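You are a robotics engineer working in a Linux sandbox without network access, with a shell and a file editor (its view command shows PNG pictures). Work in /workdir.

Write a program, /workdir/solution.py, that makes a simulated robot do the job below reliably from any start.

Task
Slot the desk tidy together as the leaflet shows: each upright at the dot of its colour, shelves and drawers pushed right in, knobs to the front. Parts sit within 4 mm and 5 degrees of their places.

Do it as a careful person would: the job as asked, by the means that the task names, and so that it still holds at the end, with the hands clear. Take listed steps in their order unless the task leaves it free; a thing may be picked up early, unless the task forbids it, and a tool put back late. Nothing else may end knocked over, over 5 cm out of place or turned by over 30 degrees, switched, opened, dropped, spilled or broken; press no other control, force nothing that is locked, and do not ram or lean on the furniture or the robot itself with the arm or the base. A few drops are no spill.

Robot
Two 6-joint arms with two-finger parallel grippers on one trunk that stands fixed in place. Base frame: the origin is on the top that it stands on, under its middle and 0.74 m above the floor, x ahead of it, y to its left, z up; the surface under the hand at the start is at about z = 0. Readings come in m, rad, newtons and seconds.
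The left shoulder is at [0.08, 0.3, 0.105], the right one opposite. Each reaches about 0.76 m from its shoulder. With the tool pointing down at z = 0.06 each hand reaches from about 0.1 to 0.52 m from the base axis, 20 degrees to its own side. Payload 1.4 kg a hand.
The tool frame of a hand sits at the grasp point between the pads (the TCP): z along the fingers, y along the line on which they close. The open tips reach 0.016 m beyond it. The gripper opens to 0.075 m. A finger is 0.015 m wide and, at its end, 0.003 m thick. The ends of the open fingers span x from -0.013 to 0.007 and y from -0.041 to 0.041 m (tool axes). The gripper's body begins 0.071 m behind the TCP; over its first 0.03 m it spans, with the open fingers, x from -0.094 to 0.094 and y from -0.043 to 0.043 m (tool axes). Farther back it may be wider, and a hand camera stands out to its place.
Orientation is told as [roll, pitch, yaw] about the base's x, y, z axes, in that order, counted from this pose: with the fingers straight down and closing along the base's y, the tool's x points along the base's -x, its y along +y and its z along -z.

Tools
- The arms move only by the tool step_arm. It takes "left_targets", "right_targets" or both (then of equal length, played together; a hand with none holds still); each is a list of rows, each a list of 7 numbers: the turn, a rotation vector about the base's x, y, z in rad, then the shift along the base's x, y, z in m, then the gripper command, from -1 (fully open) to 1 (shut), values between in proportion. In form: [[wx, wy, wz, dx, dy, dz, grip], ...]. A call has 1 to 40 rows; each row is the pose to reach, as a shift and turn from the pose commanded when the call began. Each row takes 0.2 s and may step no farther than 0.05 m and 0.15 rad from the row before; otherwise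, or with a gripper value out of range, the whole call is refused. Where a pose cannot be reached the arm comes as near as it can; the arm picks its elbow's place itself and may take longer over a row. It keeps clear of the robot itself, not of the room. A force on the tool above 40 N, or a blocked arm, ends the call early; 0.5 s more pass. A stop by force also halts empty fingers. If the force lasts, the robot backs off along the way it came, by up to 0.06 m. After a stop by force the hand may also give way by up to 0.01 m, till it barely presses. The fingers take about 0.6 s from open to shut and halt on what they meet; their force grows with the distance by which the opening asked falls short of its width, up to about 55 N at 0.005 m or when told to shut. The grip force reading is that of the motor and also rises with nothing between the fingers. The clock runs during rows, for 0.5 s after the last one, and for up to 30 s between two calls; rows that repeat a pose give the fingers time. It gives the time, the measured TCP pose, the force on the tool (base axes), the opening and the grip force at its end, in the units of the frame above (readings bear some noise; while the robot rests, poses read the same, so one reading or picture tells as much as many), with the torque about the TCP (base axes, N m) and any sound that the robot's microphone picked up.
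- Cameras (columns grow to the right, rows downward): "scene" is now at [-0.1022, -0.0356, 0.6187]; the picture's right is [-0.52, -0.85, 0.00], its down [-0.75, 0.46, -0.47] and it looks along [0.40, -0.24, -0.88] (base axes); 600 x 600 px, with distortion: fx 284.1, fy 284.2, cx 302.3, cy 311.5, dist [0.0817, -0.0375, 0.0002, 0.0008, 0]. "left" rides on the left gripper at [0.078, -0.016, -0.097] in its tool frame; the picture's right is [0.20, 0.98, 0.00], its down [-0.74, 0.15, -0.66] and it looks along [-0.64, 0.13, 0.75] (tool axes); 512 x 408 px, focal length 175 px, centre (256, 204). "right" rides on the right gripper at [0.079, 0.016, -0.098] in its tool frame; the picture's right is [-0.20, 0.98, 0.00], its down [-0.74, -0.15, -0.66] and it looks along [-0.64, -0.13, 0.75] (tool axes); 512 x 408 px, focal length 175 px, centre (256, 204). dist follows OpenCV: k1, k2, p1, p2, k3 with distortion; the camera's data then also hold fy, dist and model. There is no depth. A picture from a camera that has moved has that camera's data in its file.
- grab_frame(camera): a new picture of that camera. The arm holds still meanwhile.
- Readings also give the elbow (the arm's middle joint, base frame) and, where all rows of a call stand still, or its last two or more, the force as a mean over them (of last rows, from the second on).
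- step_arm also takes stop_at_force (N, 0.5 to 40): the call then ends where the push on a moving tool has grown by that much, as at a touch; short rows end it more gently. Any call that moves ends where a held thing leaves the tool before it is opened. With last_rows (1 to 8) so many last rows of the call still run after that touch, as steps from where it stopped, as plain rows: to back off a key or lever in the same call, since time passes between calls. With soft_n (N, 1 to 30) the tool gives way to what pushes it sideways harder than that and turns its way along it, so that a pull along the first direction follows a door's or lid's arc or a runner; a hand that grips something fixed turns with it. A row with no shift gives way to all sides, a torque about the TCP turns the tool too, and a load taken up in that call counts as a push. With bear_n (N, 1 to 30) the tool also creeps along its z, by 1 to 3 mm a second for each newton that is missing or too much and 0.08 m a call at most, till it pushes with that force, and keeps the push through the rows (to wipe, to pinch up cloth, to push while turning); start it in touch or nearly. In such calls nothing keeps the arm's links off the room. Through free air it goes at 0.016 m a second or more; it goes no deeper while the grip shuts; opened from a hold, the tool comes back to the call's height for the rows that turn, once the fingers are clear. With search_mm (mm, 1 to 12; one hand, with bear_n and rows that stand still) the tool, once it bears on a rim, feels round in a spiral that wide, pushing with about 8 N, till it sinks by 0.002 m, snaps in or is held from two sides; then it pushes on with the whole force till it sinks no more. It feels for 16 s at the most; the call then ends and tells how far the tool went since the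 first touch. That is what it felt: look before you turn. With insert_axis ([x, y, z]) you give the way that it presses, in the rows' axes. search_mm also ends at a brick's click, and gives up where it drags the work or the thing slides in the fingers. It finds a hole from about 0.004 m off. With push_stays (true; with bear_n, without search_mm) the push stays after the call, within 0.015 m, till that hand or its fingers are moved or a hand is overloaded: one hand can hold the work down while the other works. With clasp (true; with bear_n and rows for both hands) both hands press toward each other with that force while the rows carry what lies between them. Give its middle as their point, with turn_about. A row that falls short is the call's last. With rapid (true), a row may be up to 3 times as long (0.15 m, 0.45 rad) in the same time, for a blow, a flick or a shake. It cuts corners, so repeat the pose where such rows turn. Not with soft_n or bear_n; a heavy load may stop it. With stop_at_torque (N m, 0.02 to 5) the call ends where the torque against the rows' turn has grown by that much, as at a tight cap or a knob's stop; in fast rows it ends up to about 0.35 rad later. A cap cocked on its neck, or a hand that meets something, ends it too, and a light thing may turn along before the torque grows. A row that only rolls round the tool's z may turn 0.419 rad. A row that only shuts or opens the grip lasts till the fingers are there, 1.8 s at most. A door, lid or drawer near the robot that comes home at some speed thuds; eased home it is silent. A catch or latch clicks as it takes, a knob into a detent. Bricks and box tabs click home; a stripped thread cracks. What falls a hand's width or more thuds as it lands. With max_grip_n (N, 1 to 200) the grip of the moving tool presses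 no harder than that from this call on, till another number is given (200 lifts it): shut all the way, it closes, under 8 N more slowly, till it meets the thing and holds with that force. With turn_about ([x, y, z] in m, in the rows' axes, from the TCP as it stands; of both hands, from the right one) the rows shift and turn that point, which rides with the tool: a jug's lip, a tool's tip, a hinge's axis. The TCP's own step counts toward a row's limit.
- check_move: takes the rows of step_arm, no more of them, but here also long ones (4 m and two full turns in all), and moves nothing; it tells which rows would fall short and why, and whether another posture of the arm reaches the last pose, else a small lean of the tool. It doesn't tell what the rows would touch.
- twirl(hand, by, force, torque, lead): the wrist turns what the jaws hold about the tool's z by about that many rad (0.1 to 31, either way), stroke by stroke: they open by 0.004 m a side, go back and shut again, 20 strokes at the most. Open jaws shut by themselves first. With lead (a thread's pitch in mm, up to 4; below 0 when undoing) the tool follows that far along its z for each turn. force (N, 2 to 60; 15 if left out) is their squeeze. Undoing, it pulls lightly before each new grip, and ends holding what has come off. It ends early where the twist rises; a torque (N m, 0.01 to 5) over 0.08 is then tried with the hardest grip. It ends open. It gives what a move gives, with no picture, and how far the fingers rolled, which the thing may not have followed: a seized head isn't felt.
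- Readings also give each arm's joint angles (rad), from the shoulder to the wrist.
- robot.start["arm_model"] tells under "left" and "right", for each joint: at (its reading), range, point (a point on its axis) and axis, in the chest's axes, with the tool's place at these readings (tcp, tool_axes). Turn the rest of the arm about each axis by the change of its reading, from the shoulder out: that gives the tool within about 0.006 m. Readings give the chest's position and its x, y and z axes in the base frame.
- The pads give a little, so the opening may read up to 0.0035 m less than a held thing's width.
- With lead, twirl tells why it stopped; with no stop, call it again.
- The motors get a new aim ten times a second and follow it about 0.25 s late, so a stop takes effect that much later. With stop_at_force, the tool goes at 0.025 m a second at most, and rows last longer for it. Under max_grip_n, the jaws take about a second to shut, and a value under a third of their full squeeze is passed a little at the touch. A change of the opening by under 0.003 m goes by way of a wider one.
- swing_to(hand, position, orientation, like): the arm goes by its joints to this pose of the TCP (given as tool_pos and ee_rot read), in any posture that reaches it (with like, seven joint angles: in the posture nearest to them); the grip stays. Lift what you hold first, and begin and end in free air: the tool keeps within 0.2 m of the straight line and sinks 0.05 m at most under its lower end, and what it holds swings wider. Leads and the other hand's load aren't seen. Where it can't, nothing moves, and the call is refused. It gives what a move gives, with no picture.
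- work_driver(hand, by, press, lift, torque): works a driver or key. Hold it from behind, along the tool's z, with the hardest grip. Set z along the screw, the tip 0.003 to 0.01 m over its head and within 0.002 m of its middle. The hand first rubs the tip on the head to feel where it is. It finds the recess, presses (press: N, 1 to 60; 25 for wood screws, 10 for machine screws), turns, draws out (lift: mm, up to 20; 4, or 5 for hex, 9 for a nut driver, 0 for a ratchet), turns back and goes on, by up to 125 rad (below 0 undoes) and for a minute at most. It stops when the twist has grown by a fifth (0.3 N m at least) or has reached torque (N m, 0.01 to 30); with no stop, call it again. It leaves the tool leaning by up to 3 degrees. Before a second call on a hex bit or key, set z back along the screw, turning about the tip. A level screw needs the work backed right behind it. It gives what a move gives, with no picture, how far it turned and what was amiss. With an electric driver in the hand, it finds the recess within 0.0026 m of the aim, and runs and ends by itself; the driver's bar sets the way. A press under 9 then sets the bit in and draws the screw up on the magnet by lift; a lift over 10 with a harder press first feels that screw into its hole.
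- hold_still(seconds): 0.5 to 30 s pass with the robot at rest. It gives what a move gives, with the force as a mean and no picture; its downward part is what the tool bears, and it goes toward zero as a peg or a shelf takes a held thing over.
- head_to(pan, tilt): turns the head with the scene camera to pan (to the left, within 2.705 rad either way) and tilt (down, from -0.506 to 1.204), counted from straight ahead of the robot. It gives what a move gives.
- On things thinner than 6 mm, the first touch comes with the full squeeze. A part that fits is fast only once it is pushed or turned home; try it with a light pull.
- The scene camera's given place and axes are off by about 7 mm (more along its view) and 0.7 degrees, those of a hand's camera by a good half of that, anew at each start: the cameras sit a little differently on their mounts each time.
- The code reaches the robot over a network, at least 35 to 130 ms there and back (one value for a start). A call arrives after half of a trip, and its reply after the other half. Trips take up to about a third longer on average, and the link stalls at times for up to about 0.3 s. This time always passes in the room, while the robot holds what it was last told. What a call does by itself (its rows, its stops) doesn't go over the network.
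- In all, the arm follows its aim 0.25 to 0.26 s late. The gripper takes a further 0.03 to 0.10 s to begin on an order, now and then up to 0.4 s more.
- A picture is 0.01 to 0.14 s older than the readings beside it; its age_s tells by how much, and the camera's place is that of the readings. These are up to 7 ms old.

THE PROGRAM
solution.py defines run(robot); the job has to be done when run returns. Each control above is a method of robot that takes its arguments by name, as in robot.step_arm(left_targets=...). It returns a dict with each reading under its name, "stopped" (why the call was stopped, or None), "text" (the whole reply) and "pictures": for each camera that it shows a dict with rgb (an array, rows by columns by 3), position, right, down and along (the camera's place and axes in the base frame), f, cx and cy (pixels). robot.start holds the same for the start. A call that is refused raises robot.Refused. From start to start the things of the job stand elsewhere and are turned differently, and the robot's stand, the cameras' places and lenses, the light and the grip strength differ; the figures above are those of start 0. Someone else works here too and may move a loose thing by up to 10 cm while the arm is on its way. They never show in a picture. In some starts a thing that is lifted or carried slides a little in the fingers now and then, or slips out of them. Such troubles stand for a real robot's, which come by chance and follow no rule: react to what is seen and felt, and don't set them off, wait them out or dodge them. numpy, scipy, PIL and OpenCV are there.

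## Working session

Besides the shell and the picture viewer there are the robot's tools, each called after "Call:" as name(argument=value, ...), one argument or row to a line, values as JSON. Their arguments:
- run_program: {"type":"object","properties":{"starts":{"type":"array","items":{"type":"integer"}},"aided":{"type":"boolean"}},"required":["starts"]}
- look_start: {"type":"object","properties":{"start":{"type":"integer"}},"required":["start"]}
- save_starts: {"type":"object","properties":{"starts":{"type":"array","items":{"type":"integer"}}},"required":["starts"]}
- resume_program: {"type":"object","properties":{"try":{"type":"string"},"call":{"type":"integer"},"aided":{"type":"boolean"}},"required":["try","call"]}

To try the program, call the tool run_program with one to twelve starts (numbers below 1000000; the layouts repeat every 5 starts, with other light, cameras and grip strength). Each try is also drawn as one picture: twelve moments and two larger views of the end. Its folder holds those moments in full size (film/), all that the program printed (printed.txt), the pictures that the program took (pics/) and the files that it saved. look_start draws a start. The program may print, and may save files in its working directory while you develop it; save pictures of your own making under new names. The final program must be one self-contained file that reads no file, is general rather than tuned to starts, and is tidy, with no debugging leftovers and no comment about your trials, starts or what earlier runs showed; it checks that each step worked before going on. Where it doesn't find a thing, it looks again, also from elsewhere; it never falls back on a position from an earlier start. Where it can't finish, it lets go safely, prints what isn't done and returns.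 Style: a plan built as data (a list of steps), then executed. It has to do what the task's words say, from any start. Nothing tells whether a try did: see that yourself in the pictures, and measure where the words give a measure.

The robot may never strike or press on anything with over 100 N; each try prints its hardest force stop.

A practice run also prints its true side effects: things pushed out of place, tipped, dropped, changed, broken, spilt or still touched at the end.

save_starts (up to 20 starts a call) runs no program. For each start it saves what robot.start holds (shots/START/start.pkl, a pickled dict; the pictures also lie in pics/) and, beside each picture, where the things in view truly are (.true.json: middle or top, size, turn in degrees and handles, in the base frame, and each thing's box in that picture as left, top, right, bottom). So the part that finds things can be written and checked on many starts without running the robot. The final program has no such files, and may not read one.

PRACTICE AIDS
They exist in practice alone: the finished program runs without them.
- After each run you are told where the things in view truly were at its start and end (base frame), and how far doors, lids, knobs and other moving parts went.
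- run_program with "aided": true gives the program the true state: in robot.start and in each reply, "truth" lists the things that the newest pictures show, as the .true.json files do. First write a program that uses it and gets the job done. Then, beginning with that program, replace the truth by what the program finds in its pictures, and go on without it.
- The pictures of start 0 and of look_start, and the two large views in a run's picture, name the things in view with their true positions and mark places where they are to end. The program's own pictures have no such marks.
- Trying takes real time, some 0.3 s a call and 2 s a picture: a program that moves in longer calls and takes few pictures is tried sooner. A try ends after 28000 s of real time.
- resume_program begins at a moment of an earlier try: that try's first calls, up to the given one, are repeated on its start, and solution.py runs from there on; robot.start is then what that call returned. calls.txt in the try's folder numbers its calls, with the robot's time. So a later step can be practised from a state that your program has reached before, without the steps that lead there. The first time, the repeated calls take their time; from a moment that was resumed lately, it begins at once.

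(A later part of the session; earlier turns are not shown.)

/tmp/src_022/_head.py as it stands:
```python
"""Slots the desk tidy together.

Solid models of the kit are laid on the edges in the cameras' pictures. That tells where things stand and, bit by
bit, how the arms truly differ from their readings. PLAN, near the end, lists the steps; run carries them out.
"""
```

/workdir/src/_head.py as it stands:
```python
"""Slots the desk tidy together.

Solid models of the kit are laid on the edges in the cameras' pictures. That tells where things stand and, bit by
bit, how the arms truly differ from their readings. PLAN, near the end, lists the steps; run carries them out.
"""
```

```bash
cd /workdir; ls; wc -l src/*.py; cat dev/build.sh; cat dev/final.py; diff -rq src /tmp/src_022
```

```text
debug.txt
dev
pics
runs
shots
solution.py
src
start0
v
     6 src/_head.py
   116 src/a_geom.py
   202 src/b_shape.py
    93 src/c_parts.py
   386 src/d_vision.py
   119 src/e_kin.py
   183 src/f_room.py
   199 src/g_arm.py
   297 src/h_bench.py
    62 src/i_survey.py
   117 src/j_kinds.py
   289 src/k_choose.py
   157 src/l_handle.py
   312 src/m_tuck.py
    94 src/n_run.py
  2632 total
#!/bin/bash
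cd /workdir; cat src/[a-y]_*.py dev/prelude.py "$@" > solution.py
"""Builds the tidy solution.py out of src/, without the development calls."""
import ast, glob, re, sys
text = "".join(open(f).read() for f in sorted(glob.glob('/workdir/src/[a-y]_*.py')))
text = open('/workdir/src/_head.py').read() + text
lines = text.split('\n')
drop = set()
for node in ast.walk(ast.parse(text)):
    if isinstance(node, ast.Expr) and isinstance(node.value, ast.Call) and getattr(node.value.func, 'id', '') in ('debug', 'keep', 'trace', 'peek', 'peek_push'):
        drop |= set(range(node.lineno - 1, node.end_lineno))
text = '\n'.join(l for k, l in enumerate(lines) if k not in drop)
text = re.sub(r'\n+# ------------------------------------------------------------(-+)', lambda m: '\n\n\n# ' + '-' * 60 + m.group(1), text)
text = text.rstrip() + '\n'
tree = ast.parse(text)
out = sys.argv[1] if len(sys.argv) > 1 else '/workdir/solution.py'
open(out, 'w').write(text)
for word in ('debug', 'tw(', 'sys.', 'checkpoint', 'peek', 'pickle', 'open('):
    if word in text: print('LEFT', word)
names = [n.id for n in ast.walk(tree) if isinstance(n, ast.Name) and isinstance(n.ctx, ast.Load)] + [n.attr for n in ast.walk(tree) if isinstance(n, ast.Attribute) and isinstance(n.ctx, ast.Load)]
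for n in ast.walk(tree):
    made = n.name if isinstance(n, (ast.FunctionDef, ast.ClassDef)) else n.id if isinstance(n, ast.Name) and isinstance(n.ctx, ast.Store) else n.attr if isinstance(n, ast.Attribute) and isinstance(n.ctx, ast.Store) else (n.asname or n.name) if isinstance(n, ast.alias) else None
    if made and made not in names and not made.startswith('_') and made != 'run': print('unused', made, getattr(n, 'lineno', ''))
for f in ast.walk(tree):
    if isinstance(f, ast.FunctionDef):
        used = {n.id for n in ast.walk(f) if isinstance(n, ast.Name) and isinstance(n.ctx, ast.Load)}
        for n in ast.walk(f):
            if isinstance(n, ast.Name) and isinstance(n.ctx, ast.Store) and n.id not in used and n.id != '_': print('unused local', f.name, n.id)
L = text.split('\n')
print(len(L), 'lines;', sum(len(l) > 120 for l in L), 'longer than 120')
Files src/a_geom.py and /tmp/src_022/a_geom.py differ
Files src/b_shape.py and /tmp/src_022/b_shape.py differ
Files src/d_vision.py and /tmp/src_022/d_vision.py differ
```

```bash
cd /workdir; cat src/_head.py src/a_geom.py src/b_shape.py src/c_parts.py
```

```text
"""Slots the desk tidy together.

Solid models of the kit are laid on the edges in the cameras' pictures. That tells where things stand and, bit by
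bit, how the arms truly differ from their readings. PLAN, near the end, lists the steps; run carries them out.
"""

from contextlib import contextmanager, suppress
from dataclasses import dataclass, replace
from functools import cache, cached_property, partial
from itertools import cycle, islice, permutations, product

import cv2
import numpy as np
from scipy.spatial import ConvexHull
from scipy.spatial.transform import Rotation

MM = 0.001
DEG = np.pi / 180
HANDS = ("left", "right")
X, Y, Z = np.eye(3)


# ---------------------------------------------------------------- poses

def turn(vector):
    """Rotation matrix of a rotation vector."""
    return cv2.Rodrigues(np.array(vector, float))[0]


def turn_vector(matrix):
    """Rotation vector of a rotation matrix."""
    return Rotation.from_matrix(matrix[:3, :3]).as_rotvec()


def frame(rotation=None, origin=(0, 0, 0)):
    pose = np.eye(4)
    if rotation is not None:
        pose[:3, :3] = rotation
    pose[:3, 3] = origin
    return pose


def frames(rotations, origins):
    """Many poses at once."""
    poses = np.tile(np.eye(4), (len(origins), 1, 1))
    poses[:, :3, :3], poses[:, :3, 3] = rotations, origins
    return poses


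def shift(x=0.0, y=0.0, z=0.0):
    return frame(None, (x, y, z))


def spin(x=0.0, y=0.0, z=0.0):
    return frame(turn((x, y, z)))


def inverse(pose):
    return frame(pose[:3, :3].T, -pose[:3, :3].T @ pose[:3, 3])


def apply(pose, points):
    return np.asarray(points) @ pose[:3, :3].T + pose[:3, 3]


def apply_each(poses, points):
    """The points under each of many poses."""
    return points @ poses[:, :3, :3].transpose(0, 2, 1) + poses[:, None, :3, 3]


def twist_pose(twist):
    """Pose of six numbers: shift, then rotation vector."""
    return frame(turn(twist[3:]), twist[:3])


def pose_twist(pose):
    return np.r_[pose[:3, 3], turn_vector(pose)]


def at(x=0.0, y=0.0, z=0.0):
    """A shift given in mm."""
    return shift(x * MM, y * MM, z * MM)


def on_table(x, y, yaw):
    return frame(turn((0, 0, yaw)), (x, y, 0))


def heading(pose):
    return np.arctan2(pose[1, 0], pose[0, 0])


def flattened(pose):
    return on_table(*pose[:2, 3], heading(pose))


def apart(first, last):
    """How far two poses are from each other, with a turn counted as the way of a point 0.1 m out."""
    return norm(last[:3, 3] - first[:3, 3]) + 0.1 * norm(turn_vector(inverse(first) @ last))


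def between(first, last, share):
    """The pose a share of the way along the straight line from first to last."""
    rotation = turn(share * turn_vector(last[:3, :3] @ first[:3, :3].T)) @ first[:3, :3]
    return frame(rotation, first[:3, 3] + share * (last[:3, 3] - first[:3, 3]))


def grid(*axes):
    """All combinations of the values of some axes, one to a row."""
    return np.stack(np.meshgrid(*axes, indexing="ij"), axis=-1).reshape(-1, len(axes))


def norm(vectors):
    return np.linalg.norm(vectors, axis=-1)


def cross(a, b):
    return np.stack([a[..., 1] * b[..., 2] - a[..., 2] * b[..., 1],
                     a[..., 2] * b[..., 0] - a[..., 0] * b[..., 2],
                     a[..., 0] * b[..., 1] - a[..., 1] * b[..., 0]], axis=-1)


# ---------------------------------------------------------------- solid models

PAINTS = {
    "white": (200, 200, 198), "table": (132, 97, 67), "pine": (170, 142, 98), "board": (83, 130, 160),
    "red": (192, 80, 77), "yellow": (205, 172, 77), "green": (82, 146, 94), "blue": (70, 100, 166),
    "pink": (185, 114, 128), "mint": (116, 160, 120), "purple": (130, 110, 162)}
PAINT_INDEX = {name: index for index, name in enumerate(PAINTS)}
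PAINT_RGB = np.array(list(PAINTS.values()), float)


class Prism:
    """An outline (mm) drawn out along one axis; the outline's coordinates are the other two axes."""

    def __init__(self, outline, axis, low, high, paint="white"):
        outline = np.array(outline, float) * MM
        following = np.roll(outline, -1, axis=0)
        if np.sum(outline[:, 0] * following[:, 1] - outline[:, 1] * following[:, 0]) < 0:
            outline = outline[::-1]
        self.corner = outline
        self.side = np.roll(outline, -1, axis=0) - outline
        self.outward = self.side[:, ::-1] * (1, -1) / norm(self.side)[:, None]
        self.axis, self.plane = axis, [k for k in range(3) if k != axis]
        self.low, self.high = sorted((low * MM, high * MM))
        self.paint = PAINT_INDEX[paint]
        self.bounds = np.array([self.lift(outline.min(0), self.low), self.lift(outline.max(0), self.high)])

    def lift(self, flat, level):
        points = np.zeros(np.shape(flat)[:-1] + (3,))
        points[..., self.plane] = flat
        points[..., self.axis] = level
        return points

    def encloses(self, flat):
        above = flat[:, 1:] - self.corner[:, 1]
        spans = (above < 0) != (above < self.side[:, 1])
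        edge = self.corner[:, 0] + above * self.side[:, 0] / (self.side[:, 1] + 1e-12)
        return np.sum(spans & (flat[:, :1] < edge), axis=1) % 2 == 1

    def contains(self, points):
        level = points[:, self.axis]
        return (level > self.low) & (level < self.high) & self.encloses(points[:, self.plane])

    def cast(self, eye, rays):
        """Ray parameter of the first hit (inf for none) and the normal there."""
        reach, normal = np.full(len(rays), np.inf), np.zeros((len(rays), 3))
        slabs = (self.bounds[:, None] - eye) / (rays + 1e-12)
        near = np.flatnonzero(np.maximum(slabs.min(0).max(1), 0) <= slabs.max(0).min(1))
        if len(near) == 0:
            return reach, normal
        flat, rise, start = rays[near][:, self.plane], rays[near, self.axis] + 1e-12, eye[self.plane]
        facing = flat @ self.outward.T
        t = np.sum((self.corner - start) * self.outward, axis=1) / np.minimum(facing, -1e-12)
        along = (t * (flat @ self.side.T) + np.sum((start - self.corner) * self.side, axis=1))
        level = eye[self.axis] + t * rise[:, None]
        t[(facing >= 0) | (t < 0) | (along < 0) | (along > np.sum(self.side ** 2, axis=1))
          | (level < self.low) | (level > self.high)] = np.inf
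        wall = t.min(1)
        cap = (np.where(rise > 0, self.low, self.high) - eye[self.axis]) / rise
        cap[(cap < 0) | ~self.encloses(start + cap[:, None] * flat)] = np.inf
        reach[near] = np.minimum(wall, cap)
        normal[near] = np.where((cap < wall)[:, None], self.lift(0 * flat, -np.sign(rise)),
                                self.lift(self.outward[t.argmin(1)], 0))
        return reach, normal

    def edges(self):
        for level in (self.low, self.high):
            yield from zip(self.lift(self.corner, level), self.lift(self.corner + self.side, level))
        sharp = self.corner[np.sum(self.outward * np.roll(self.outward, 1, axis=0), axis=1) < 0.8]
        yield from zip(self.lift(sharp, self.low), self.lift(sharp, self.high))


def rectangle(u0, u1, v0, v1):
    return [(u0, v0), (u1, v0), (u1, v1), (u0, v1)]


def circle(u, v, radius, sides=12):
    angle = (np.arange(sides) + 0.5) * 2 * np.pi / sides
    radius = radius * 2 / (1 + np.cos(np.pi / sides))
    return np.c_[u + radius * np.cos(angle), v + radius * np.sin(angle)]


def mirrored(half):
    """A whole outline from its right half."""
    return list(half) + [(-u, v) for u, v in reversed(half) if u]


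def band(outline, axis, low, high):
    """The piece of an outline that lies between two levels of one coordinate."""
    outline = list(np.array(outline, float))
    for level, sign in ((low, 1), (high, -1)):
        kept = []
        for first, last in zip(outline, outline[1:] + outline[:1]):
            a, b = sign * (first[axis] - level), sign * (last[axis] - level)
            kept += [first] * int(a >= 0) + ([first + (last - first) * a / (a - b)] if a * b < 0 else [])
        outline = kept
    return outline


def block(x0, x1, y0, y1, z0, z1, paint="white"):
    return Prism(rectangle(x0, x1, y0, y1), 2, z0, z1, paint)


def spot(outline, axis, level, paint):
    return Prism(outline, axis, level - 0.03, level + 0.03, paint)


class Hull:
    """The convex wrapping of some corners."""

    def __init__(self, corners):
        wrap = ConvexHull(corners)
        self.corners, self.facets = corners[wrap.vertices], corners[wrap.simplices]
        self.planes = np.unique(wrap.equations.round(5), axis=0)
        self.bounds = np.array([corners.min(0), corners.max(0)])

    def distance(self, points):
        return (points @ self.planes[:, :3].T + self.planes[:, 3]).max(-1)

    @cache
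    def dots(self, spacing):
        """The corners, and points strewn over the surface."""
        share = np.array([(i, j, 24 - i - j) for i in range(25) for j in range(25 - i)]) / 24
        points = np.r_[self.corners, (share @ self.facets).reshape(-1, 3)]
        first = np.unique(np.floor(points / spacing + 0.37), axis=0, return_index=True)[1]
        return points[np.union1d(first, np.arange(len(self.corners)))]

    def patches(self, count):
        """Points that each stand for an equal share of the surface, and the normals there."""
        normals = cross(self.facets[:, 1] - self.facets[:, 0], self.facets[:, 2] - self.facets[:, 0])
        chosen = np.searchsorted(np.cumsum(norm(normals)), (np.arange(count) + 0.5) / count * norm(normals).sum())
        u, v = np.outer((0.7549, 0.5698), np.arange(count)) % 1
        shares = np.c_[np.minimum(u, v), np.abs(u - v), 1 - np.maximum(u, v)]
        return np.einsum("nk,nkc->nc", shares, self.facets[chosen]), (normals / norm(normals)[:, None])[chosen]


class Shape:
    """Prisms and thin painted marks on them, with points strung along all their real edges."""

    SPACING = 2.5 * MM

    def __init__(self, solids, marks=()):
        self.solids, self.prisms = list(solids), list(solids) + list(marks)
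        points, tangents = self.string(edge for solid in self.solids for edge in solid.edges())
        real = self.is_crease(points, tangents)
        points, tangents = points[real], tangents[real]
        for mark in marks:
            level = (mark.low + mark.high) / 2
            rim = self.string(zip(mark.lift(mark.corner, level), mark.lift(mark.corner + mark.side, level)))
            points, tangents = np.r_[points, rim[0]], np.r_[tangents, rim[1]]
        unique = np.sort(np.unique(np.round(points / (0.6 * MM)), axis=0, return_index=True)[1])
        self.points, self.tangents = points[unique], tangents[unique]
        self.hull = Hull(np.concatenate([solid.lift(solid.corner, level) for solid in self.solids
                                         for level in (solid.low, solid.high)]))
        self.bounds, self.middle = self.hull.bounds, self.hull.bounds.mean(0)

    def string(self, edges):
        points, tangents = [], []
        for first, last in edges:
            length = norm(last - first)
            count = max(1, round(length / self.SPACING))
            points.append(first + np.outer((np.arange(count) + 0.5) / count, last - first))
            tangents.append(np.tile((last - first) / length, (count, 1)))
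        return np.concatenate(points), np.concatenate(tangents)

    def contains(self, points):
        return np.any([solid.contains(points) for solid in self.solids], axis=0)

    def is_crease(self, points, tangents):
        first = cross(tangents, np.array([0.36, 0.48, 0.8]))
        first /= norm(first)[:, None]
        second = cross(tangents, first)
        filled = sum(self.contains(points + 0.1 * MM * (np.cos(angle) * first + np.sin(angle) * second))
                     .astype(int) for angle in (np.arange(12) + 0.3) * np.pi / 6)
        return (filled > 0) & (filled < 12) & (filled != 6)


class Wires(Shape):
    """Bare lines (mm) that hide nothing."""

    def __init__(self, lines):
        lines = [np.array(line, float) * MM for line in lines]
        self.points, self.tangents = self.string(edge for line in lines for edge in zip(line, line[1:]))
        self.prisms, self.bounds = [], np.zeros((2, 3))


def cast(bodies, eye, rays):
    """First hits of rays on (shape, pose) pairs: ray parameter, normal, paint and the body's index."""
    reach, normal = np.full(len(rays), np.inf), np.zeros((len(rays), 3))
    paint, owner = np.full(len(rays), -1), np.full(len(rays), -1)
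    for index, (shape, pose) in enumerate(bodies):
        local_eye, local = apply(inverse(pose), eye), rays @ pose[:3, :3]
        slabs = (shape.bounds[:, None] + [[[-MM]], [[MM]]] - local_eye) / (local + 1e-12)
        near = np.flatnonzero(np.maximum(slabs.min(0).max(1), 0) <= slabs.max(0).min(1))
        for prism in shape.prisms if len(near) else ():
            t, n = prism.cast(local_eye, local[near])
            closer = t < reach[near]
            hit = near[closer]
            reach[hit], normal[hit] = t[closer], n[closer] @ pose[:3, :3].T
            paint[hit], owner[hit] = prism.paint, index
    return reach, normal, paint, owner


# ---------------------------------------------------------------- the kit, in mm
# Each part's own frame is turned as it stands in the tidy: x to the right, y to the back, z up.

SLOT_X = {"red": -96.5, "yellow": -36.5, "green": 36.5, "blue": 96.5}
SHELF_LEVELS = (57.5, 102.0)
PANEL_Y, RAIL_Y, BOARD_Y = -39.3, 25.0, 45.3


def base_shape():
    edges = [-111] + [x + side for x in SLOT_X.values() for side in (-4.75, 4.75)] + [111]
    solids = [block(-105, 105, -50, 50, 0, 5), block(-111, 111, -58, -36.2, 0, 20),
              block(-111, 111, 30.2, 42.1, 0, 20), block(-111, 111, 48.6, 58, 0, 20),
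              block(-111, -80.2, 42.1, 48.6, 0, 20), block(80.2, 111, 42.1, 48.6, 0, 20)]
    solids += [block(left, right, -36.2, 30.2, 0, 20) for left, right in zip(edges[::2], edges[1::2])]
    return Shape(solids, [spot(circle(x, -52.6, 4.3), 2, 20, colour) for colour, x in SLOT_X.items()])


def upright_shape(colour, left, right):
    """left and right tell the grooves of each face: "panel", or the number of shelves."""
    profile = [(-36, 7), (-35, 6), (29, 6), (30, 7), (30, 20), (42, 20), (42, 148), (28.3, 148), (28.3, 134), (21.7, 134),
               (21.7, 148), (0, 148), (-16, 142.5), (-48, 117), (-48, 20), (-36, 20)]
    solids = [Prism(profile, 0, -1.5, 1.5)]
    for side, grooves in ((-1, left), (1, right)):
        if grooves == "panel":
            axis, cuts = 0, [PANEL_Y - 3.3, PANEL_Y + 3.3]
        else:
            axis, cuts = 1, [level + rise for level in SHELF_LEVELS[:grooves] for rise in (0, 6.6)]
        cuts = [-200] + cuts + [200]
        solids += [Prism(band(profile, axis, low, high), 0, 1.5 * side, 4.5 * side)
                   for low, high in zip(cuts[::2], cuts[1::2])]
    marks = [spot(circle(3, 130, 8.5), 0, side, colour) for side in (-4.5, 4.5)]
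    return Shape(solids, marks + [spot(rectangle(-3.8, 3.8, 0.5, 18), 2, 148, colour)])


def board_shape():
    return Shape([Prism(mirrored([(80, 6), (80, 20), (101, 20), (101, 124)]), 1, -3, 3, "board")])


def rail_shape():
    notch = [(-7.2, 0), (-4.8, 5), (-4.8, 14), (4.8, 14), (4.8, 5), (7.2, 0)]
    outline = [(SLOT_X[colour] + x, z) for colour in ("green", "blue") for x, z in notch]
    outline += [(111, 0), (111, 34), (105, 40)]
    outline += [(26 * np.cos(a), 41 + 26 * np.sin(a)) for a in np.linspace(-0.04, 1.4, 6)]
    return Shape([Prism(mirrored(outline), 1, -3, 3)])


def panel_shape():
    outline = mirrored([(33, 0), (35, 2), (35, 74), (16, 74), (13.5, 68), (7.5, 63.3), (0, 62)])
    return Shape([Prism(outline, 1, -3, 3)], [spot(circle(0, 35, 20, 16), 1, -3, "yellow")])


def shelf_shape():
    return Shape([Prism(mirrored([(26.5, -45), (28.5, -43), (28.5, 43), (26.5, 45)]), 2, 0, 6)])


def drawer_shape(paint):
    solids = [block(-24.5, 24.5, -44, 44, 0, 3, paint), Prism(circle(0, 18, 6.5, 10), 1, -56, -51),
              Prism(circle(0, 18, 3.5, 8), 1, -51, -44)]
    for side in (-1, 1):
        solids += [block(*sorted((21.5 * side, 24.5 * side)), -44, 44, 0, 35, paint),
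                   block(-24.5, 24.5, *sorted((41 * side, 44 * side)), 0, 35, paint)]
    return Shape(solids)


def rest_shape():
    return Shape([block(-125, 125, y - 5, y + 5, 0, 14, "pine") for y in (-22, 22)])


# ---------------------------------------------------------------- the gripper, in mm in the tool's frame

def finger_lines(hand, opening):
    """The edges of the two fingers that stand out in the hand's own camera."""
    lines = []
    for near, (bend, top) in ((True, ((25.2, -53.8), -61.5)), (False, ((22.9, -48.5), -68))):
        outer = [(5.9, 2.7, 15), (5.9, 7.5, -11.7), (5.9, *bend), (5.9, bend[0], top)]
        outer += [(-24, bend[0], top)] * near
        side = -1 if near == (hand == "left") else 1
        lines += [[(x, side * (y + opening / MM / 2), z) for x, y, z in line]
                  for line in (outer, [(-5.3, -0.5, 14.9), (-48.4, 2.1, -32.2)])]
    return lines


def gripper_lumps(opening):
    """Corners of convex lumps that together cover the fingers and the gripper's body."""
    cuts = [(-6, 0, 3, 16), (-30, 1, 7.6, -12), (-66, 3, 25, -50), (-90, 4, 25.5, -68)]
    lumps = []
    for side in (-1, 1):
        rings = [[(x, side * (y + opening / MM / 2), z) for x in (6, back) for y in (inner, outer)]
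                 for back, inner, outer, z in cuts]
        lumps += [lower + upper for lower, upper in zip(rings, rings[1:])]
    lumps.append([(x, y, z) for x in (6, -94) for y in (-48, 48) for z in (-63, -100)])
    lumps.append([(x, y, z) for x in (-14, -74) for y in (-30, 30) for z in (-100, -165)])
    return np.array(lumps) * MM
```

```bash
cd /workdir; cat src/d_vision.py src/e_kin.py
```

```text
# ---------------------------------------------------------------- pictures

TABLE = np.array([(0.05, -0.93), (0.56, 0.93)])
HEADINGS = np.arange(-84, 90, 12) * DEG


class View:
    """A picture with its lens, and the camera's pose as read and as believed."""

    def __init__(self, picture):
        self.rgb = cv2.GaussianBlur(picture["rgb"].astype(np.float32), (0, 0), 0.5)
        self.focal = np.array([picture["f"], picture.get("fy", picture["f"])])
        self.centre = np.array([picture["cx"], picture["cy"]]) - 0.5
        self.dist = np.array(picture.get("dist", np.zeros(5)), float)
        axes = Rotation.from_matrix(np.c_[picture["right"], picture["down"], picture["along"]])
        self.read = frame(axes.as_matrix(), picture["position"])
        self.pose = self.read.copy()
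        self.size = np.array(self.rgb.shape[1::-1])
        self.blind = np.zeros(self.rgb.shape[:2], bool)

    def pixels(self, points):
        """Where points given in the camera's frame fall in the picture."""
        flat = points[..., :2] / np.maximum(points[..., 2:], 1e-3)
        if self.dist.any():
            k1, k2, p1, p2, _ = self.dist
            x, y = flat[..., 0], flat[..., 1]
            r2 = np.minimum(x * x + y * y, 2.0)
            scale = 1 + k1 * r2 + k2 * r2 * r2
            flat = np.stack([x * scale + 2 * p1 * x * y + p2 * (r2 + 2 * x * x),
                             y * scale + 2 * p2 * x * y + p1 * (r2 + 2 * y * y)], axis=-1)
        return flat * self.focal + self.centre

    def rays(self, pixels):
        """Directions in the camera's frame, with a depth of one."""
        flat = (np.asarray(pixels, float) - self.centre) / self.focal
        if self.dist.any():
            flat = cv2.undistortPoints(flat.reshape(-1, 1, 2), np.eye(3), self.dist).reshape(flat.shape)
        return np.concatenate([flat, np.ones(flat.shape[:-1] + (1,))], axis=-1)

    def shows(self, pixels, border=2):
        inside = np.all((pixels > border) & (pixels < self.size - 1 - border), axis=-1)
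        column, row = np.moveaxis(np.clip(np.round(pixels), 0, self.size - 1).astype(int), -1, 0)
        return inside & ~self.blind[row, column]

    def colours(self, pixels):
        mesh = pixels.reshape(len(pixels), -1, 2).astype(np.float32)
        found = cv2.remap(self.rgb, mesh, None, cv2.INTER_CUBIC, borderMode=cv2.BORDER_REPLICATE)
        return found.reshape(pixels.shape[:-1] + (3,))

    def covered(self, lumps, rim):
        """The pixels that convex lumps (sets of points in the base frame) cover, widened by a rim."""
        mask = np.zeros(self.blind.shape, np.uint8)
        for lump in lumps:
            local = apply(inverse(self.pose), lump)
            if local[:, 2].max() > 0.01:
                pixels = np.clip(self.pixels(local[local[:, 2] > 0.01]), -3000, 3000)
                cv2.fillConvexPoly(mask, cv2.convexHull(pixels.round().astype(np.int32)), 1)
        return cv2.dilate(mask, np.ones((2 * rim + 1,) * 2, np.uint8)) > 0

    @cached_property
    def likeness(self):
        """How much each pixel looks like each paint, with the light judged by the table's wood."""
        tint = np.log(self.rgb + 8)
        wood = (np.diff(tint, axis=2) < -0.15).all(2) & ~self.blind
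        if wood.sum() > 2000:
            tint += np.log(np.add(PAINTS["table"], 8)) - np.median(tint[wood], axis=0)
        likeness = []
        for name, rgb in PAINTS.items():
            miss = tint - np.log(np.add(rgb, 8), dtype=np.float32)
            light = miss.mean(2)
            hue = np.sum((miss - light[..., None]) ** 2, axis=2) / (0.12 if name in SLOT_X else 0.08) ** 2
            likeness.append(np.exp(-0.5 * (hue + ((light - np.clip(light, -1.1, 0.4)) / 0.15) ** 2)))
        return np.stack(likeness, axis=-1)

    def read_off(self, layers, points, hidden):
        """The values of some layers of this picture at points of the base frame; zero where these cannot be seen."""
        local = apply(inverse(self.pose), points)
        pixels = self.pixels(local)
        column, row = np.moveaxis(np.clip(np.round(pixels), 0, self.size - 1).astype(int), -1, 0)
        seen = (local[..., 2] > 0.03) & self.shows(pixels) & ~hidden[row, column]
        return layers[row, column] * seen[..., None]

    def likeness_at(self, points, hidden):
        return self.read_off(self.likeness, points, hidden)


def sketch(bodies, eye, size=36):
    """The points that an eye sees on some bodies, their paints, and points on the table all round them."""
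    corners = np.concatenate([apply(pose, shape.hull.corners) for shape, pose in bodies])
    shadow = eye + (corners - eye) * eye[2] / np.maximum(eye[2] - corners[:, 2:], 0.2 * eye[2])
    ground = grid(*np.linspace(shadow.min(0) - 0.02, shadow.max(0) + 0.02, size).T[:2], [0.0])
    reach, _, paint, _ = cast(bodies, eye, ground - eye)
    hit = paint >= 0
    near = cv2.dilate(hit.reshape(size, size).astype(np.uint8), np.ones((5, 5))).ravel() > 0
    random = np.random.default_rng(0)
    on, off = (random.permutation(np.flatnonzero(chosen))[:count] for chosen, count in ((hit, 140), (near & ~hit, 90)))
    return eye + (ground - eye)[on] * reach[on, None], paint[on], ground[off]


def colour_votes(likeness, paints, around):
    """How much the likenesses speak for paints at points on a thing, or for bare table at points around it."""
    table = likeness[..., PAINT_INDEX["table"]]
    if around:
        return table - likeness[..., np.setdiff1d(paints, PAINT_INDEX["pine"])].max(-1, initial=0)
    return np.take_along_axis(likeness, np.broadcast_to(paints, table.shape)[..., None], -1)[..., 0] - table


def likely_spots(view, bodies, hidden, area, count):
    """The spots in an area of the table (two corners) at which the colours of rigidly joined bodies show best."""
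    cell, pad = 8 * MM, 42
    xs, ys = (np.arange(round(low / cell) - pad, round(high / cell) + pad) * cell for low, high in zip(*area))
    points, paints, _ = sketch(bodies, np.array([0, -0.25, 0.7]))
    ring = sketch(bodies, 5 * Z)[2]
    levels = np.round(points[:, 2] / 0.012).astype(int)
    planes = {level: view.likeness_at(grid(xs, ys, [0.012 * level]).reshape(len(xs), len(ys), 3), hidden)
              for level in {0, *levels}}
    layers = {key: colour_votes(planes[key[0]], key[1], False) / len(points) for key in set(zip(levels, paints))}
    bare = np.maximum(*(colour_votes(planes[level], paints, True) for level in (0, levels.max())))
    maps = [layers[key] for key in zip(levels, paints)] + [bare / len(ring)] * len(ring)
    score = np.zeros((len(HEADINGS), len(xs) - 2 * pad, len(ys) - 2 * pad), np.float32)
    for total, yaw in zip(score, HEADINGS):
        cells = np.clip(np.round(apply(spin(z=yaw), np.r_[points, ring])[:, :2] / cell).astype(int), -pad, pad) + pad
        for layer, (i, j) in zip(maps, cells):
            total += layer[i:i + total.shape[0], j:j + total.shape[1]]
    score, spots = score.max(0), []
    for _ in range(count):
        i, j = np.unravel_index(score.argmax(), score.shape)
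        spots.append((xs[i + pad], ys[j + pad]))
        score[max(i - 4, 0):i + 5, max(j - 4, 0):j + 5] = -np.inf
    return spots


def likely_places(view, bodies, hidden, area, count):
    """Poses on the table at which the bodies' silhouette best suits the picture, each with its score."""
    moves, places = grid(*[np.arange(-5, 6) * 5 * MM] * 2, [0.0]), []
    for (x, y), yaw in product(likely_spots(view, bodies, hidden, area, 4), HEADINGS):
        place = on_table(x, y, yaw)
        points, paints, ring = sketch([(shape, place @ pose) for shape, pose in bodies], view.pose[:3, 3])
        if len(points) > 20:
            own, bare = (colour_votes(view.likeness_at(dots + moves[:, None], hidden), paints, around).mean(1)
                         for dots, around in ((points, False), (ring, True)))
            score = np.minimum((own + bare) / 2, 1.5 * own)
            places.append((score.max(), shift(*moves[score.argmax()]) @ place))
    return sorted(places, key=lambda entry: -entry[0])[:count]


def evolve(merit, seeds, rounds):
    """The best amounts by some merit, drawn ever closer round the best so far; rounds gives (setting, draws)."""
    random, spread = np.random.default_rng(0), 1.0
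    for setting, draws in rounds:
        tries = seeds[random.integers(len(seeds), size=draws)]
        tries = np.r_[seeds, 0 * seeds[:1], tries + spread * random.normal(size=tries.shape)]
        seeds, spread = tries[np.argsort(-merit(tries, setting))[:12]], spread * 0.42
    return seeds[0]


def likely_bearing(view, groups, twists):
    """The amounts of some twists of the camera with which groups of bodies best suit the picture's colours."""
    points, paints, ring = map(np.concatenate, zip(*[sketch(group, view.pose[:3, 3]) for group in groups]))

    def merit(tries, _):
        own, bare = (colour_votes(view.likeness_at(np.array([apply(screw(-twists @ amounts), dots) for amounts in tries]),
                                                   view.blind), paints, around).sum(1)
                     for dots, around in ((points[::3], False), (ring[::3], True)))
        return own + bare - 0.5 * np.sum(tries ** 2, axis=1)

    paints = paints[::3]
    return evolve(merit, np.zeros((1, twists.shape[1])), [(None, 400)] * 4)


class Silhouette:
    """Tells for many poses how well a shape would cover what shows in its paints, among other bodies, in some views."""

    def __init__(self, views, shape, others):
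        self.shape, self.sheets = shape, []
        own, ground = [prism.paint for prism in shape.prisms], [PAINT_INDEX["table"], PAINT_INDEX["pine"]]
        high = [apply(pose, other.hull.corners) for other, pose in others if other.prisms[0].paint not in ground]
        for view in views:
            votes = view.likeness[..., np.unique(own)].max(-1) - view.likeness[..., ground].max(-1) - 0.2
            self.sheets.append((view, votes[..., None], view.covered(high, 2)))

    def votes(self, points):
        return np.array([view.read_off(votes, points, hidden)[..., 0] for view, votes, hidden in self.sheets])

    def merit(self, poses, count):
        dots, normals = self.shape.hull.patches(count)
        points, normals = apply_each(poses, dots), normals @ poses[:, :3, :3].transpose(0, 2, 1)
        rays = np.array([points - view.pose[:3, 3] for view, _, _ in self.sheets])
        facing = np.abs(np.sum(rays * normals, axis=-1)) / norm(rays)
        lowest = apply_each(poses, self.shape.hull.corners)[..., 2].min(1)
        return np.mean(facing * self.votes(points), axis=(0, 2)) - 5 * np.abs(lowest - np.clip(lowest, 0, 0.02))

    def refined(self, poses, spreads, kept):
        """The best of some poses and of others drawn ever closer round them."""
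        random, middle = np.random.default_rng(0), self.shape.middle
        for spread in spreads:
            steps = spread * random.normal(size=(len(poses), 15, 6)).reshape(-1, 6)
            moves = frames(Rotation.from_rotvec(steps[:, 3:] / norm(middle - self.shape.bounds[0])).as_matrix(), steps[:, :3])
            poses = np.r_[poses, np.repeat(poses, 15, axis=0) @ shift(*middle) @ moves @ shift(*-middle)]
            poses = poses[np.argsort(-self.merit(poses, 150))[:kept]]
        return poses

    def likely_poses(self, area):
        """The best poses over an area of the table (two corners), with the shape also turned over in each way."""
        random, count, middle = np.random.default_rng(0), 20000, self.shape.middle
        spots = grid(*[np.arange(low, high, 0.008) for low, high in zip(*area)], np.arange(0.005, 0.1, 0.01))
        chance = np.maximum(self.votes(spots).mean(0), 0.01) ** 4
        poses = frames(Rotation.random(count, random_state=0).as_matrix(),
                       random.choice(spots, count, p=chance / chance.sum())) @ shift(*-middle)
        lowest = apply_each(poses, self.shape.hull.corners)[..., 2].min(1)
        poses[:, 2, 3] += np.clip(lowest, 0, 0.02) - lowest
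        poses = self.refined(poses[np.argsort(-self.merit(poses, 40))[:200]], (0.01, 0.006), 100)
        for _ in range(3):
            for flip in (0 * X, X, Y, Z):
                start = poses[:1] @ shift(*middle) @ spin(*np.pi * flip) @ shift(*-middle)
                yield self.refined(start, (0.006, 0.004, 0.002, 0.001), 8)[0]
            corners = np.sort(apply_each(poses, grid(*self.shape.bounds.T)), axis=1)
            poses = poses[np.argsort(np.abs(corners - corners[0]).mean((1, 2)) < 0.008, kind="stable")]


def freedom(pivot, shifts_mm, turns_deg):
    """Twists (columns) for shifts along and turns about the axes of a pivot pose, each one spread large."""
    axes, origin = pivot[:3, :3].T, pivot[:3, 3]
    twists = np.r_[np.c_[axes, 0 * axes] * MM, np.c_[cross(origin, axes), axes] * DEG]
    spreads = np.r_[np.broadcast_to(shifts_mm, 3), np.broadcast_to(turns_deg, 3)].astype(float)
    return (twists * spreads[:, None])[spreads > 0].T


def screw(twist):
    """The motion that a twist leads to."""
    move, rotation = twist[:3], twist[3:]
    bent = cross(rotation, move)
    return frame(turn(rotation), move + bent / 2 + cross(rotation, bent) / 6)


def unscrew(motion):
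    """The twist that leads to a small motion."""
    rotation = turn_vector(motion)
    return np.r_[motion[:3, 3] - cross(rotation, motion[:3, 3]) / 2, rotation]


class Outline:
    """The visible edge points of some bodies in a view, and the picture's edges found across each."""

    def __init__(self, view, bodies, others, reach):
        eye = inverse(view.pose)
        bodies = [(shape, eye @ pose) for shape, pose in bodies]
        scene = bodies + [(shape, eye @ pose) for shape, pose in others]
        points = np.concatenate([apply(pose, shape.points) for shape, pose in bodies])
        tangents = np.concatenate([shape.tangents @ pose[:3, :3].T for shape, pose in bodies])
        pixels = view.pixels(points)
        along = view.pixels(points + tangents * Shape.SPACING) - pixels
        length = norm(along) + 1e-9
        thinned = np.diff(np.floor(np.cumsum(np.minimum(length / 2.5, 1))), prepend=0) > 0
        keep = np.flatnonzero(thinned & (points[:, 2] > 0.03) & view.shows(pixels))
        keep = keep[(1 - cast(scene, np.zeros(3), points[keep])[0]) * norm(points[keep]) < 0.4 * MM]
        self.view, self.count = view, len(keep)
        self.points, self.pixels = points[keep], pixels[keep]
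        along = along[keep] / length[keep, None]
        self.normals = along[:, ::-1] * (1, -1)
        if self.count:
            self.find_edges(along, self.expected_contrast(scene, eye), reach)

    def expected_contrast(self, scene, eye):
        """The change of log colour across each edge; none where the background is unknown."""
        up, height = eye[:3, 2], self.view.pose[2, 3]
        rays = self.view.rays(np.r_[self.pixels + 0.6 * self.normals, self.pixels - 0.6 * self.normals])
        _, normal, paint, _ = cast(scene, np.zeros(3), rays)
        colour = PAINT_RGB[paint] * (0.58 + 0.42 * np.maximum(normal @ up, -0.3))[:, None]
        ground = apply(self.view.pose, rays * (height / np.maximum(-rays @ up, 1e-6))[:, None])
        on_top = (paint < 0) & np.all((ground[:, :2] > TABLE[0]) & (ground[:, :2] < TABLE[1]), axis=1)
        colour[paint < 0] = np.nan
        colour[on_top] = PAINTS["table"]
        return np.nan_to_num(np.log(colour[:self.count] / colour[self.count:]))

    def find_edges(self, along, contrast, reach):
        steps = np.arange(-reach - 1, reach + 1.01, 0.5)
        lines = self.pixels[:, None] + steps[None, :, None] * self.normals[:, None]
        colour = np.maximum(sum(self.view.colours(lines + k * along[:, None]) for k in (-1, 0, 1)) / 3, 0)
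        slope = norm(colour[:, 2:] - colour[:, :-2]) * self.view.shows(lines[:, 1:-1], 0)
        before, peak, after = slope[:, :-2], slope[:, 1:-1], slope[:, 2:]
        place = steps[2:-2] + 0.25 * (after - before) / np.maximum(2 * peak - before - after, 1e-6)
        size = peak * 170 / (colour[:, 2:-2].mean(2) + 35)
        strength = np.where((peak >= before) & (peak > after) & (peak > 3.5), 1 - 150 / (size ** 2 + 150), 0)
        change = np.log((colour[:, 4:] + 8) / (colour[:, :-4] + 8))
        light = contrast.mean(1, keepdims=True)
        hue = norm(contrast - light)[:, None]
        same_hue = np.clip(np.einsum("nsc,nc->ns", change, contrast - light) / (0.2 * hue ** 2 + 1e-9), 0, 1)
        same_light = (change.sum(2) * light > 0) | (np.abs(light) < np.where(hue > 0.2, 0.6, 0.3))
        strength *= np.where(hue > 0.2, same_hue, 1) * same_light
        best = np.argsort(-strength, axis=1)[:, :2 + reach // 2]
        self.weight = np.clip(np.hypot(hue / 0.45, light / 0.7), 0.2, 1)[:, 0]
        self.strength = np.take_along_axis(strength, best, 1)
        self.offset = np.where(self.strength > 0, np.take_along_axis(place, best, 1), 1e3)

    def travel(self, motion):
        """How far each point goes across its edge, in pixels, if the bodies move so in the camera's frame."""
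        return np.sum((self.view.pixels(apply(motion, self.points)) - self.pixels) * self.normals, axis=1)

    def slopes(self, twists):
        return np.stack([self.travel(screw(twist * 0.01)) * 100 for twist in twists.T], axis=1)

    def support(self, travel, width):
        """Each point's best edge: how well it fits, and how far off it lies."""
        miss = self.offset - travel[:, None]
        match = self.strength * np.exp(-0.5 * (miss / width) ** 2)
        best = match.argmax(1)
        rows = np.arange(self.count)
        return match[rows, best], miss[rows, best]

    def search(self, twists, reach, start):
        """The amounts of the twists that lay the most points on edges."""
        slopes = self.slopes(twists).astype(np.float32)
        steps = np.arange(-reach - 1, reach + 1.01, 0.5)
        rows = (np.arange(self.count) * len(steps)).astype(np.int32)

        def merit(tries, width):
            match = self.strength[:, None] * np.exp(-0.5 * ((self.offset[:, None] - steps[:, None]) / width) ** 2)
            table = (match.max(2) * self.weight[:, None]).ravel()
            cells = np.clip(2 * (tries.astype(np.float32) @ slopes.T + reach + 1) + 0.5, 0, len(steps) - 1)
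            score = table[cells.astype(np.int32) + rows].sum(1) / self.weight.sum()
            return score - 0.004 * np.sum((tries + start) ** 2, axis=1)

        return evolve(merit, -start[None], ((2.0, 2500), (1.6, 800), (1.2, 600), (0.9, 500), (0.8, 400)))


class HeldOutline(Outline):
    """The outline of a part in the fingers: its shading is unknown, and its few cross edges tell the most."""

    def expected_contrast(self, scene, eye):
        return np.zeros((self.count, 3))

    def find_edges(self, along, contrast, reach):
        super().find_edges(along, contrast, reach)
        rarity = np.sum((self.normals @ self.normals.T) ** 8, axis=1) ** -0.75
        self.weight = 0.6 * rarity / rarity.mean()


class ShadedOutline(Outline):
    """The outline of a part in the tidy, where shadows may turn light and dark round."""

    def expected_contrast(self, scene, eye):
        contrast = super().expected_contrast(scene, eye)
        return contrast - 0.5 * contrast.mean(1, keepdims=True)


class Fit:
    """Lays the edges of rigidly joined bodies on those of a picture.

    twists (base frame) tell how the bodies may lie off their given poses. motion is the correction,
    quality the share of the visible outline that was found, and count the number of points on it.
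    """

    def __init__(self, view, bodies, twists, others=(), reach=10, traced=Outline):
        eye = inverse(view.pose)
        rotation = eye[:3, :3]
        turns = rotation @ twists[3:]
        local = np.r_[rotation @ twists[:3] + cross(eye[:3, 3], turns.T).T, turns]
        self.amounts = np.zeros(twists.shape[1])
        self.motion, self.quality, self.count = np.eye(4), 0.0, 0
        self.doubt = twists @ twists.T
        for span in ([reach] if reach > 3 else []) + [3, 2]:
            outline = traced(view, [(shape, self.motion @ pose) for shape, pose in bodies], others, span)
            if outline.count < 12:
                self.quality = 0.0
                return
            step = outline.search(local, span, self.amounts) if span > 3 else 0 * self.amounts
            slopes = outline.slopes(local)
            for width in (1.0, 0.8, 0.6, 0.5) if span > 2 else (0.5, 0.45, 0.4):
                match, miss = outline.support(outline.travel(screw(local @ step)), width)
                weighted = slopes.T * match * outline.weight / 0.6 ** 2
                firmness = weighted @ slopes + np.eye(len(step))
                step = step + np.linalg.solve(firmness, weighted @ np.clip(miss, -3, 3) - self.amounts - step)
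            self.amounts = self.amounts + step
            self.motion = screw(twists @ step) @ self.motion
        match, _ = outline.support(outline.travel(screw(local @ step)), 0.8)
        self.outline, self.match, self.count = outline, match, outline.count
        self.quality = np.average(match, weights=outline.weight)
        self.doubt = twists @ np.linalg.solve(firmness, twists.T)

    @property
    def is_likely(self):
        """Whether more of the outline was found than chance gives; a long outline gains less by chance."""
        return self.quality > np.interp(self.count, (400, 800), (0.41, 0.3))


# ---------------------------------------------------------------- the arm's geometry

JOINT_RANGE = np.array([[-2.583, -1.536, 0.035, -1.536, 0.035, -2.06], [3.019, 2.06, 3.054, 1.536, 3.107, 2.06]])
JOINT_LEVER = np.array([0.4, 0.45, 0.4, 0.28, 0.22, 0.12])
TOOL_DOWN = np.diag([-1.0, 1.0, -1.0])
UPPER_ARM, FOREARM, WRIST_DROP = 0.264, np.array([0.245, 0.0, 0.06]), 0.074
TOOL_FROM_WRIST = np.array([0.044, 0.0, 0.1662])
HAND_WEIGHT_AT = np.array([-0.056, 0.0, -0.107, 1.0])
FRICTION = np.array([3.5, 8.1, 8.4, 11.1, 9.7, 9.5]) * 1e-3
FRICTION_PER_LEVER = np.array([0, 23.5, 23.5, 42, 42, 42]) * 1e-3
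STIFFNESS = np.array([80, 80, 80, 10, 10, 10.0])
HOME = np.array([0.02, 0.43, 1.33, 1.39, 1.57, 0.02])
COLUMN = Hull(np.r_[grid((-90, 55), (-55, 55), (-105, 35)), grid([85], (-25, 25), (-105, -5))] * MM)


def about(axis, angles):
    """Rotation matrices about one of the three axes."""
    first, second = (axis + 1) % 3, (axis + 2) % 3
    matrix = np.zeros(np.shape(angles) + (3, 3))
    matrix[..., axis, axis] = 1
    matrix[..., first, first] = matrix[..., second, second] = np.cos(angles)
    matrix[..., second, first] = np.sin(angles)
    matrix[..., first, second] = -np.sin(angles)
    return matrix


class Linkage:
    """Six joint readings to a tool pose and back, for one or many at a time.

    The joints truly stand off their readings by offsets. The tool's place is read about right in the HOME
    posture all the same, so the foot shifts to make up for them there.
    """

    def __init__(self, hand):
        self.side = 1 if hand == "left" else -1
        self.foot, self.offsets = np.array([0.06, 0.3 * self.side, 0.105]), np.zeros(6)

    @property
    def column(self):
        return COLUMN, shift(*self.foot)

    def correct(self, amounts):
        """Adds to the offsets (six amounts, degrees) and to the tool's misplacement at HOME (three, mm)."""
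        before = self.pose(HOME)
        self.offsets = self.offsets + amounts[:6] * DEG
        self.foot = self.foot + (before - self.pose(HOME))[:3, 3] + amounts[6:] * MM

    def corrections(self, joints):
        """How the hand moves for each amount of a correction (columns)."""
        twists, at_home = self.twists(joints), self.twists(HOME)
        twists[:3] -= at_home[:3] + cross(at_home[3:].T, self.pose(HOME)[:3, 3]).T
        return np.c_[twists * DEG, np.eye(6, 3) * MM]

    def unfold(self, joints):
        """The tool's pose, and the places of the shoulder, the elbow and the two wrist joints."""
        q = np.moveaxis(joints + self.offsets, -1, 0)
        swung = about(2, -self.side * q[0])
        wrist = swung @ about(1, q[1] + q[2] + q[3] - np.pi)
        places = [self.foot + 0.02 * swung[..., 0]]
        places.append(places[-1] + UPPER_ARM * (swung @ about(1, q[1]))[..., 2])
        places.append(places[-1] + swung @ about(1, q[1] + q[2] - np.pi / 2) @ FOREARM)
        places.append(places[-1] - WRIST_DROP * wrist[..., 2])
        pose = np.zeros(q.shape[1:] + (4, 4))
        pose[..., :3, :3] = wrist @ about(0, self.side * (q[4] - np.pi / 2)) @ about(2, self.side * q[5]) @ TOOL_DOWN
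        pose[..., :3, 3] = places[-1] + pose[..., :3, :3] @ TOOL_FROM_WRIST
        pose[..., 3, 3] = 1
        return pose, np.stack(places, axis=-2)

    def pose(self, joints):
        return self.unfold(joints)[0]

    def twists(self, joints):
        """How the hand moves for a small turn of each joint (columns)."""
        change = (self.pose(joints + 1e-6 * np.eye(6)) @ inverse(self.pose(joints)) - np.eye(4)) / 1e-6
        return change[:, [0, 1, 2, 2, 0, 1], [3, 3, 3, 1, 2, 0]].T

    def levers(self, joints, point):
        """How a point of the tool moves for a small turn of each joint (columns)."""
        twists = self.twists(joints)
        return twists[:3] + cross(twists[3:].T, apply(self.pose(joints), point)).T

    def friction(self, joints):
        """By how much each joint's command has to lead it: the more, the more of the arm's weight it bears."""
        poses, places = self.unfold(joints + 1e-6 * np.eye(7, 6))
        heights = poses[:, 2] @ HAND_WEIGHT_AT + 1.1 * places[:, 1, 2]
        return FRICTION + FRICTION_PER_LEVER * np.abs(heights[:6] - heights[6]) / 1e-6

    def joints(self, pose):
        """The joint readings at a pose; not-a-number where the arm is too short."""
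        wrist = pose[..., :3, 3] - pose[..., :3, :3] @ TOOL_FROM_WRIST - self.foot
        swing = np.arctan2(wrist[..., 1], wrist[..., 0])
        local = about(2, -swing) @ pose[..., :3, :3] @ TOOL_DOWN
        pitch = np.arctan2(local[..., 0, 2], local[..., 2, 2])
        out = norm(wrist[..., :2]) - 0.02 + WRIST_DROP * np.sin(pitch)
        up = wrist[..., 2] + WRIST_DROP * np.cos(pitch)
        span, lower = np.hypot(out, up), norm(FOREARM)
        with np.errstate(invalid="ignore"):
            shoulder = np.arctan2(out, up) - np.arccos((UPPER_ARM ** 2 + span ** 2 - lower ** 2) / (2 * UPPER_ARM * span))
            elbow = np.arccos((span ** 2 - UPPER_ARM ** 2 - lower ** 2) / (2 * UPPER_ARM * lower))
        elbow = elbow + np.arctan2(FOREARM[2], FOREARM[0])
        return np.stack([-self.side * swing, shoulder, elbow, pitch + np.pi - shoulder - elbow,
                         np.pi / 2 - self.side * np.arcsin(np.clip(local[..., 1, 2], -1, 1)),
                         self.side * np.arctan2(local[..., 1, 0], local[..., 1, 1])], axis=-1) - self.offsets

    def eased(self, pose, room=0.06):
        """The pose, leaned more or less outward about its tool point, as little as gives the joints some room."""
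        outward = (pose[:3, 3] - self.foot) * (1, 1, 0)
        axes = about(2, np.array([0, 40, -40]) * DEG) @ cross(outward, Z) / norm(outward)
        poses = np.array([frame(turn(axis * lean * DEG) @ pose[:3, :3], pose[:3, 3]) for lean in range(21) for axis in axes])
        return poses[np.argmax(np.minimum(leeway(self.joints(poses)), room))]


def leeway(joints):
    """How far the nearest joint is from the end of its travel or the arm from full stretch, in rad."""
    room = np.minimum(joints - JOINT_RANGE[0], JOINT_RANGE[1] - joints)
    room[..., 2] = np.minimum(room[..., 2], joints[..., 2] - 0.5)
    return np.nan_to_num(room.min(-1), nan=-1.0)
```

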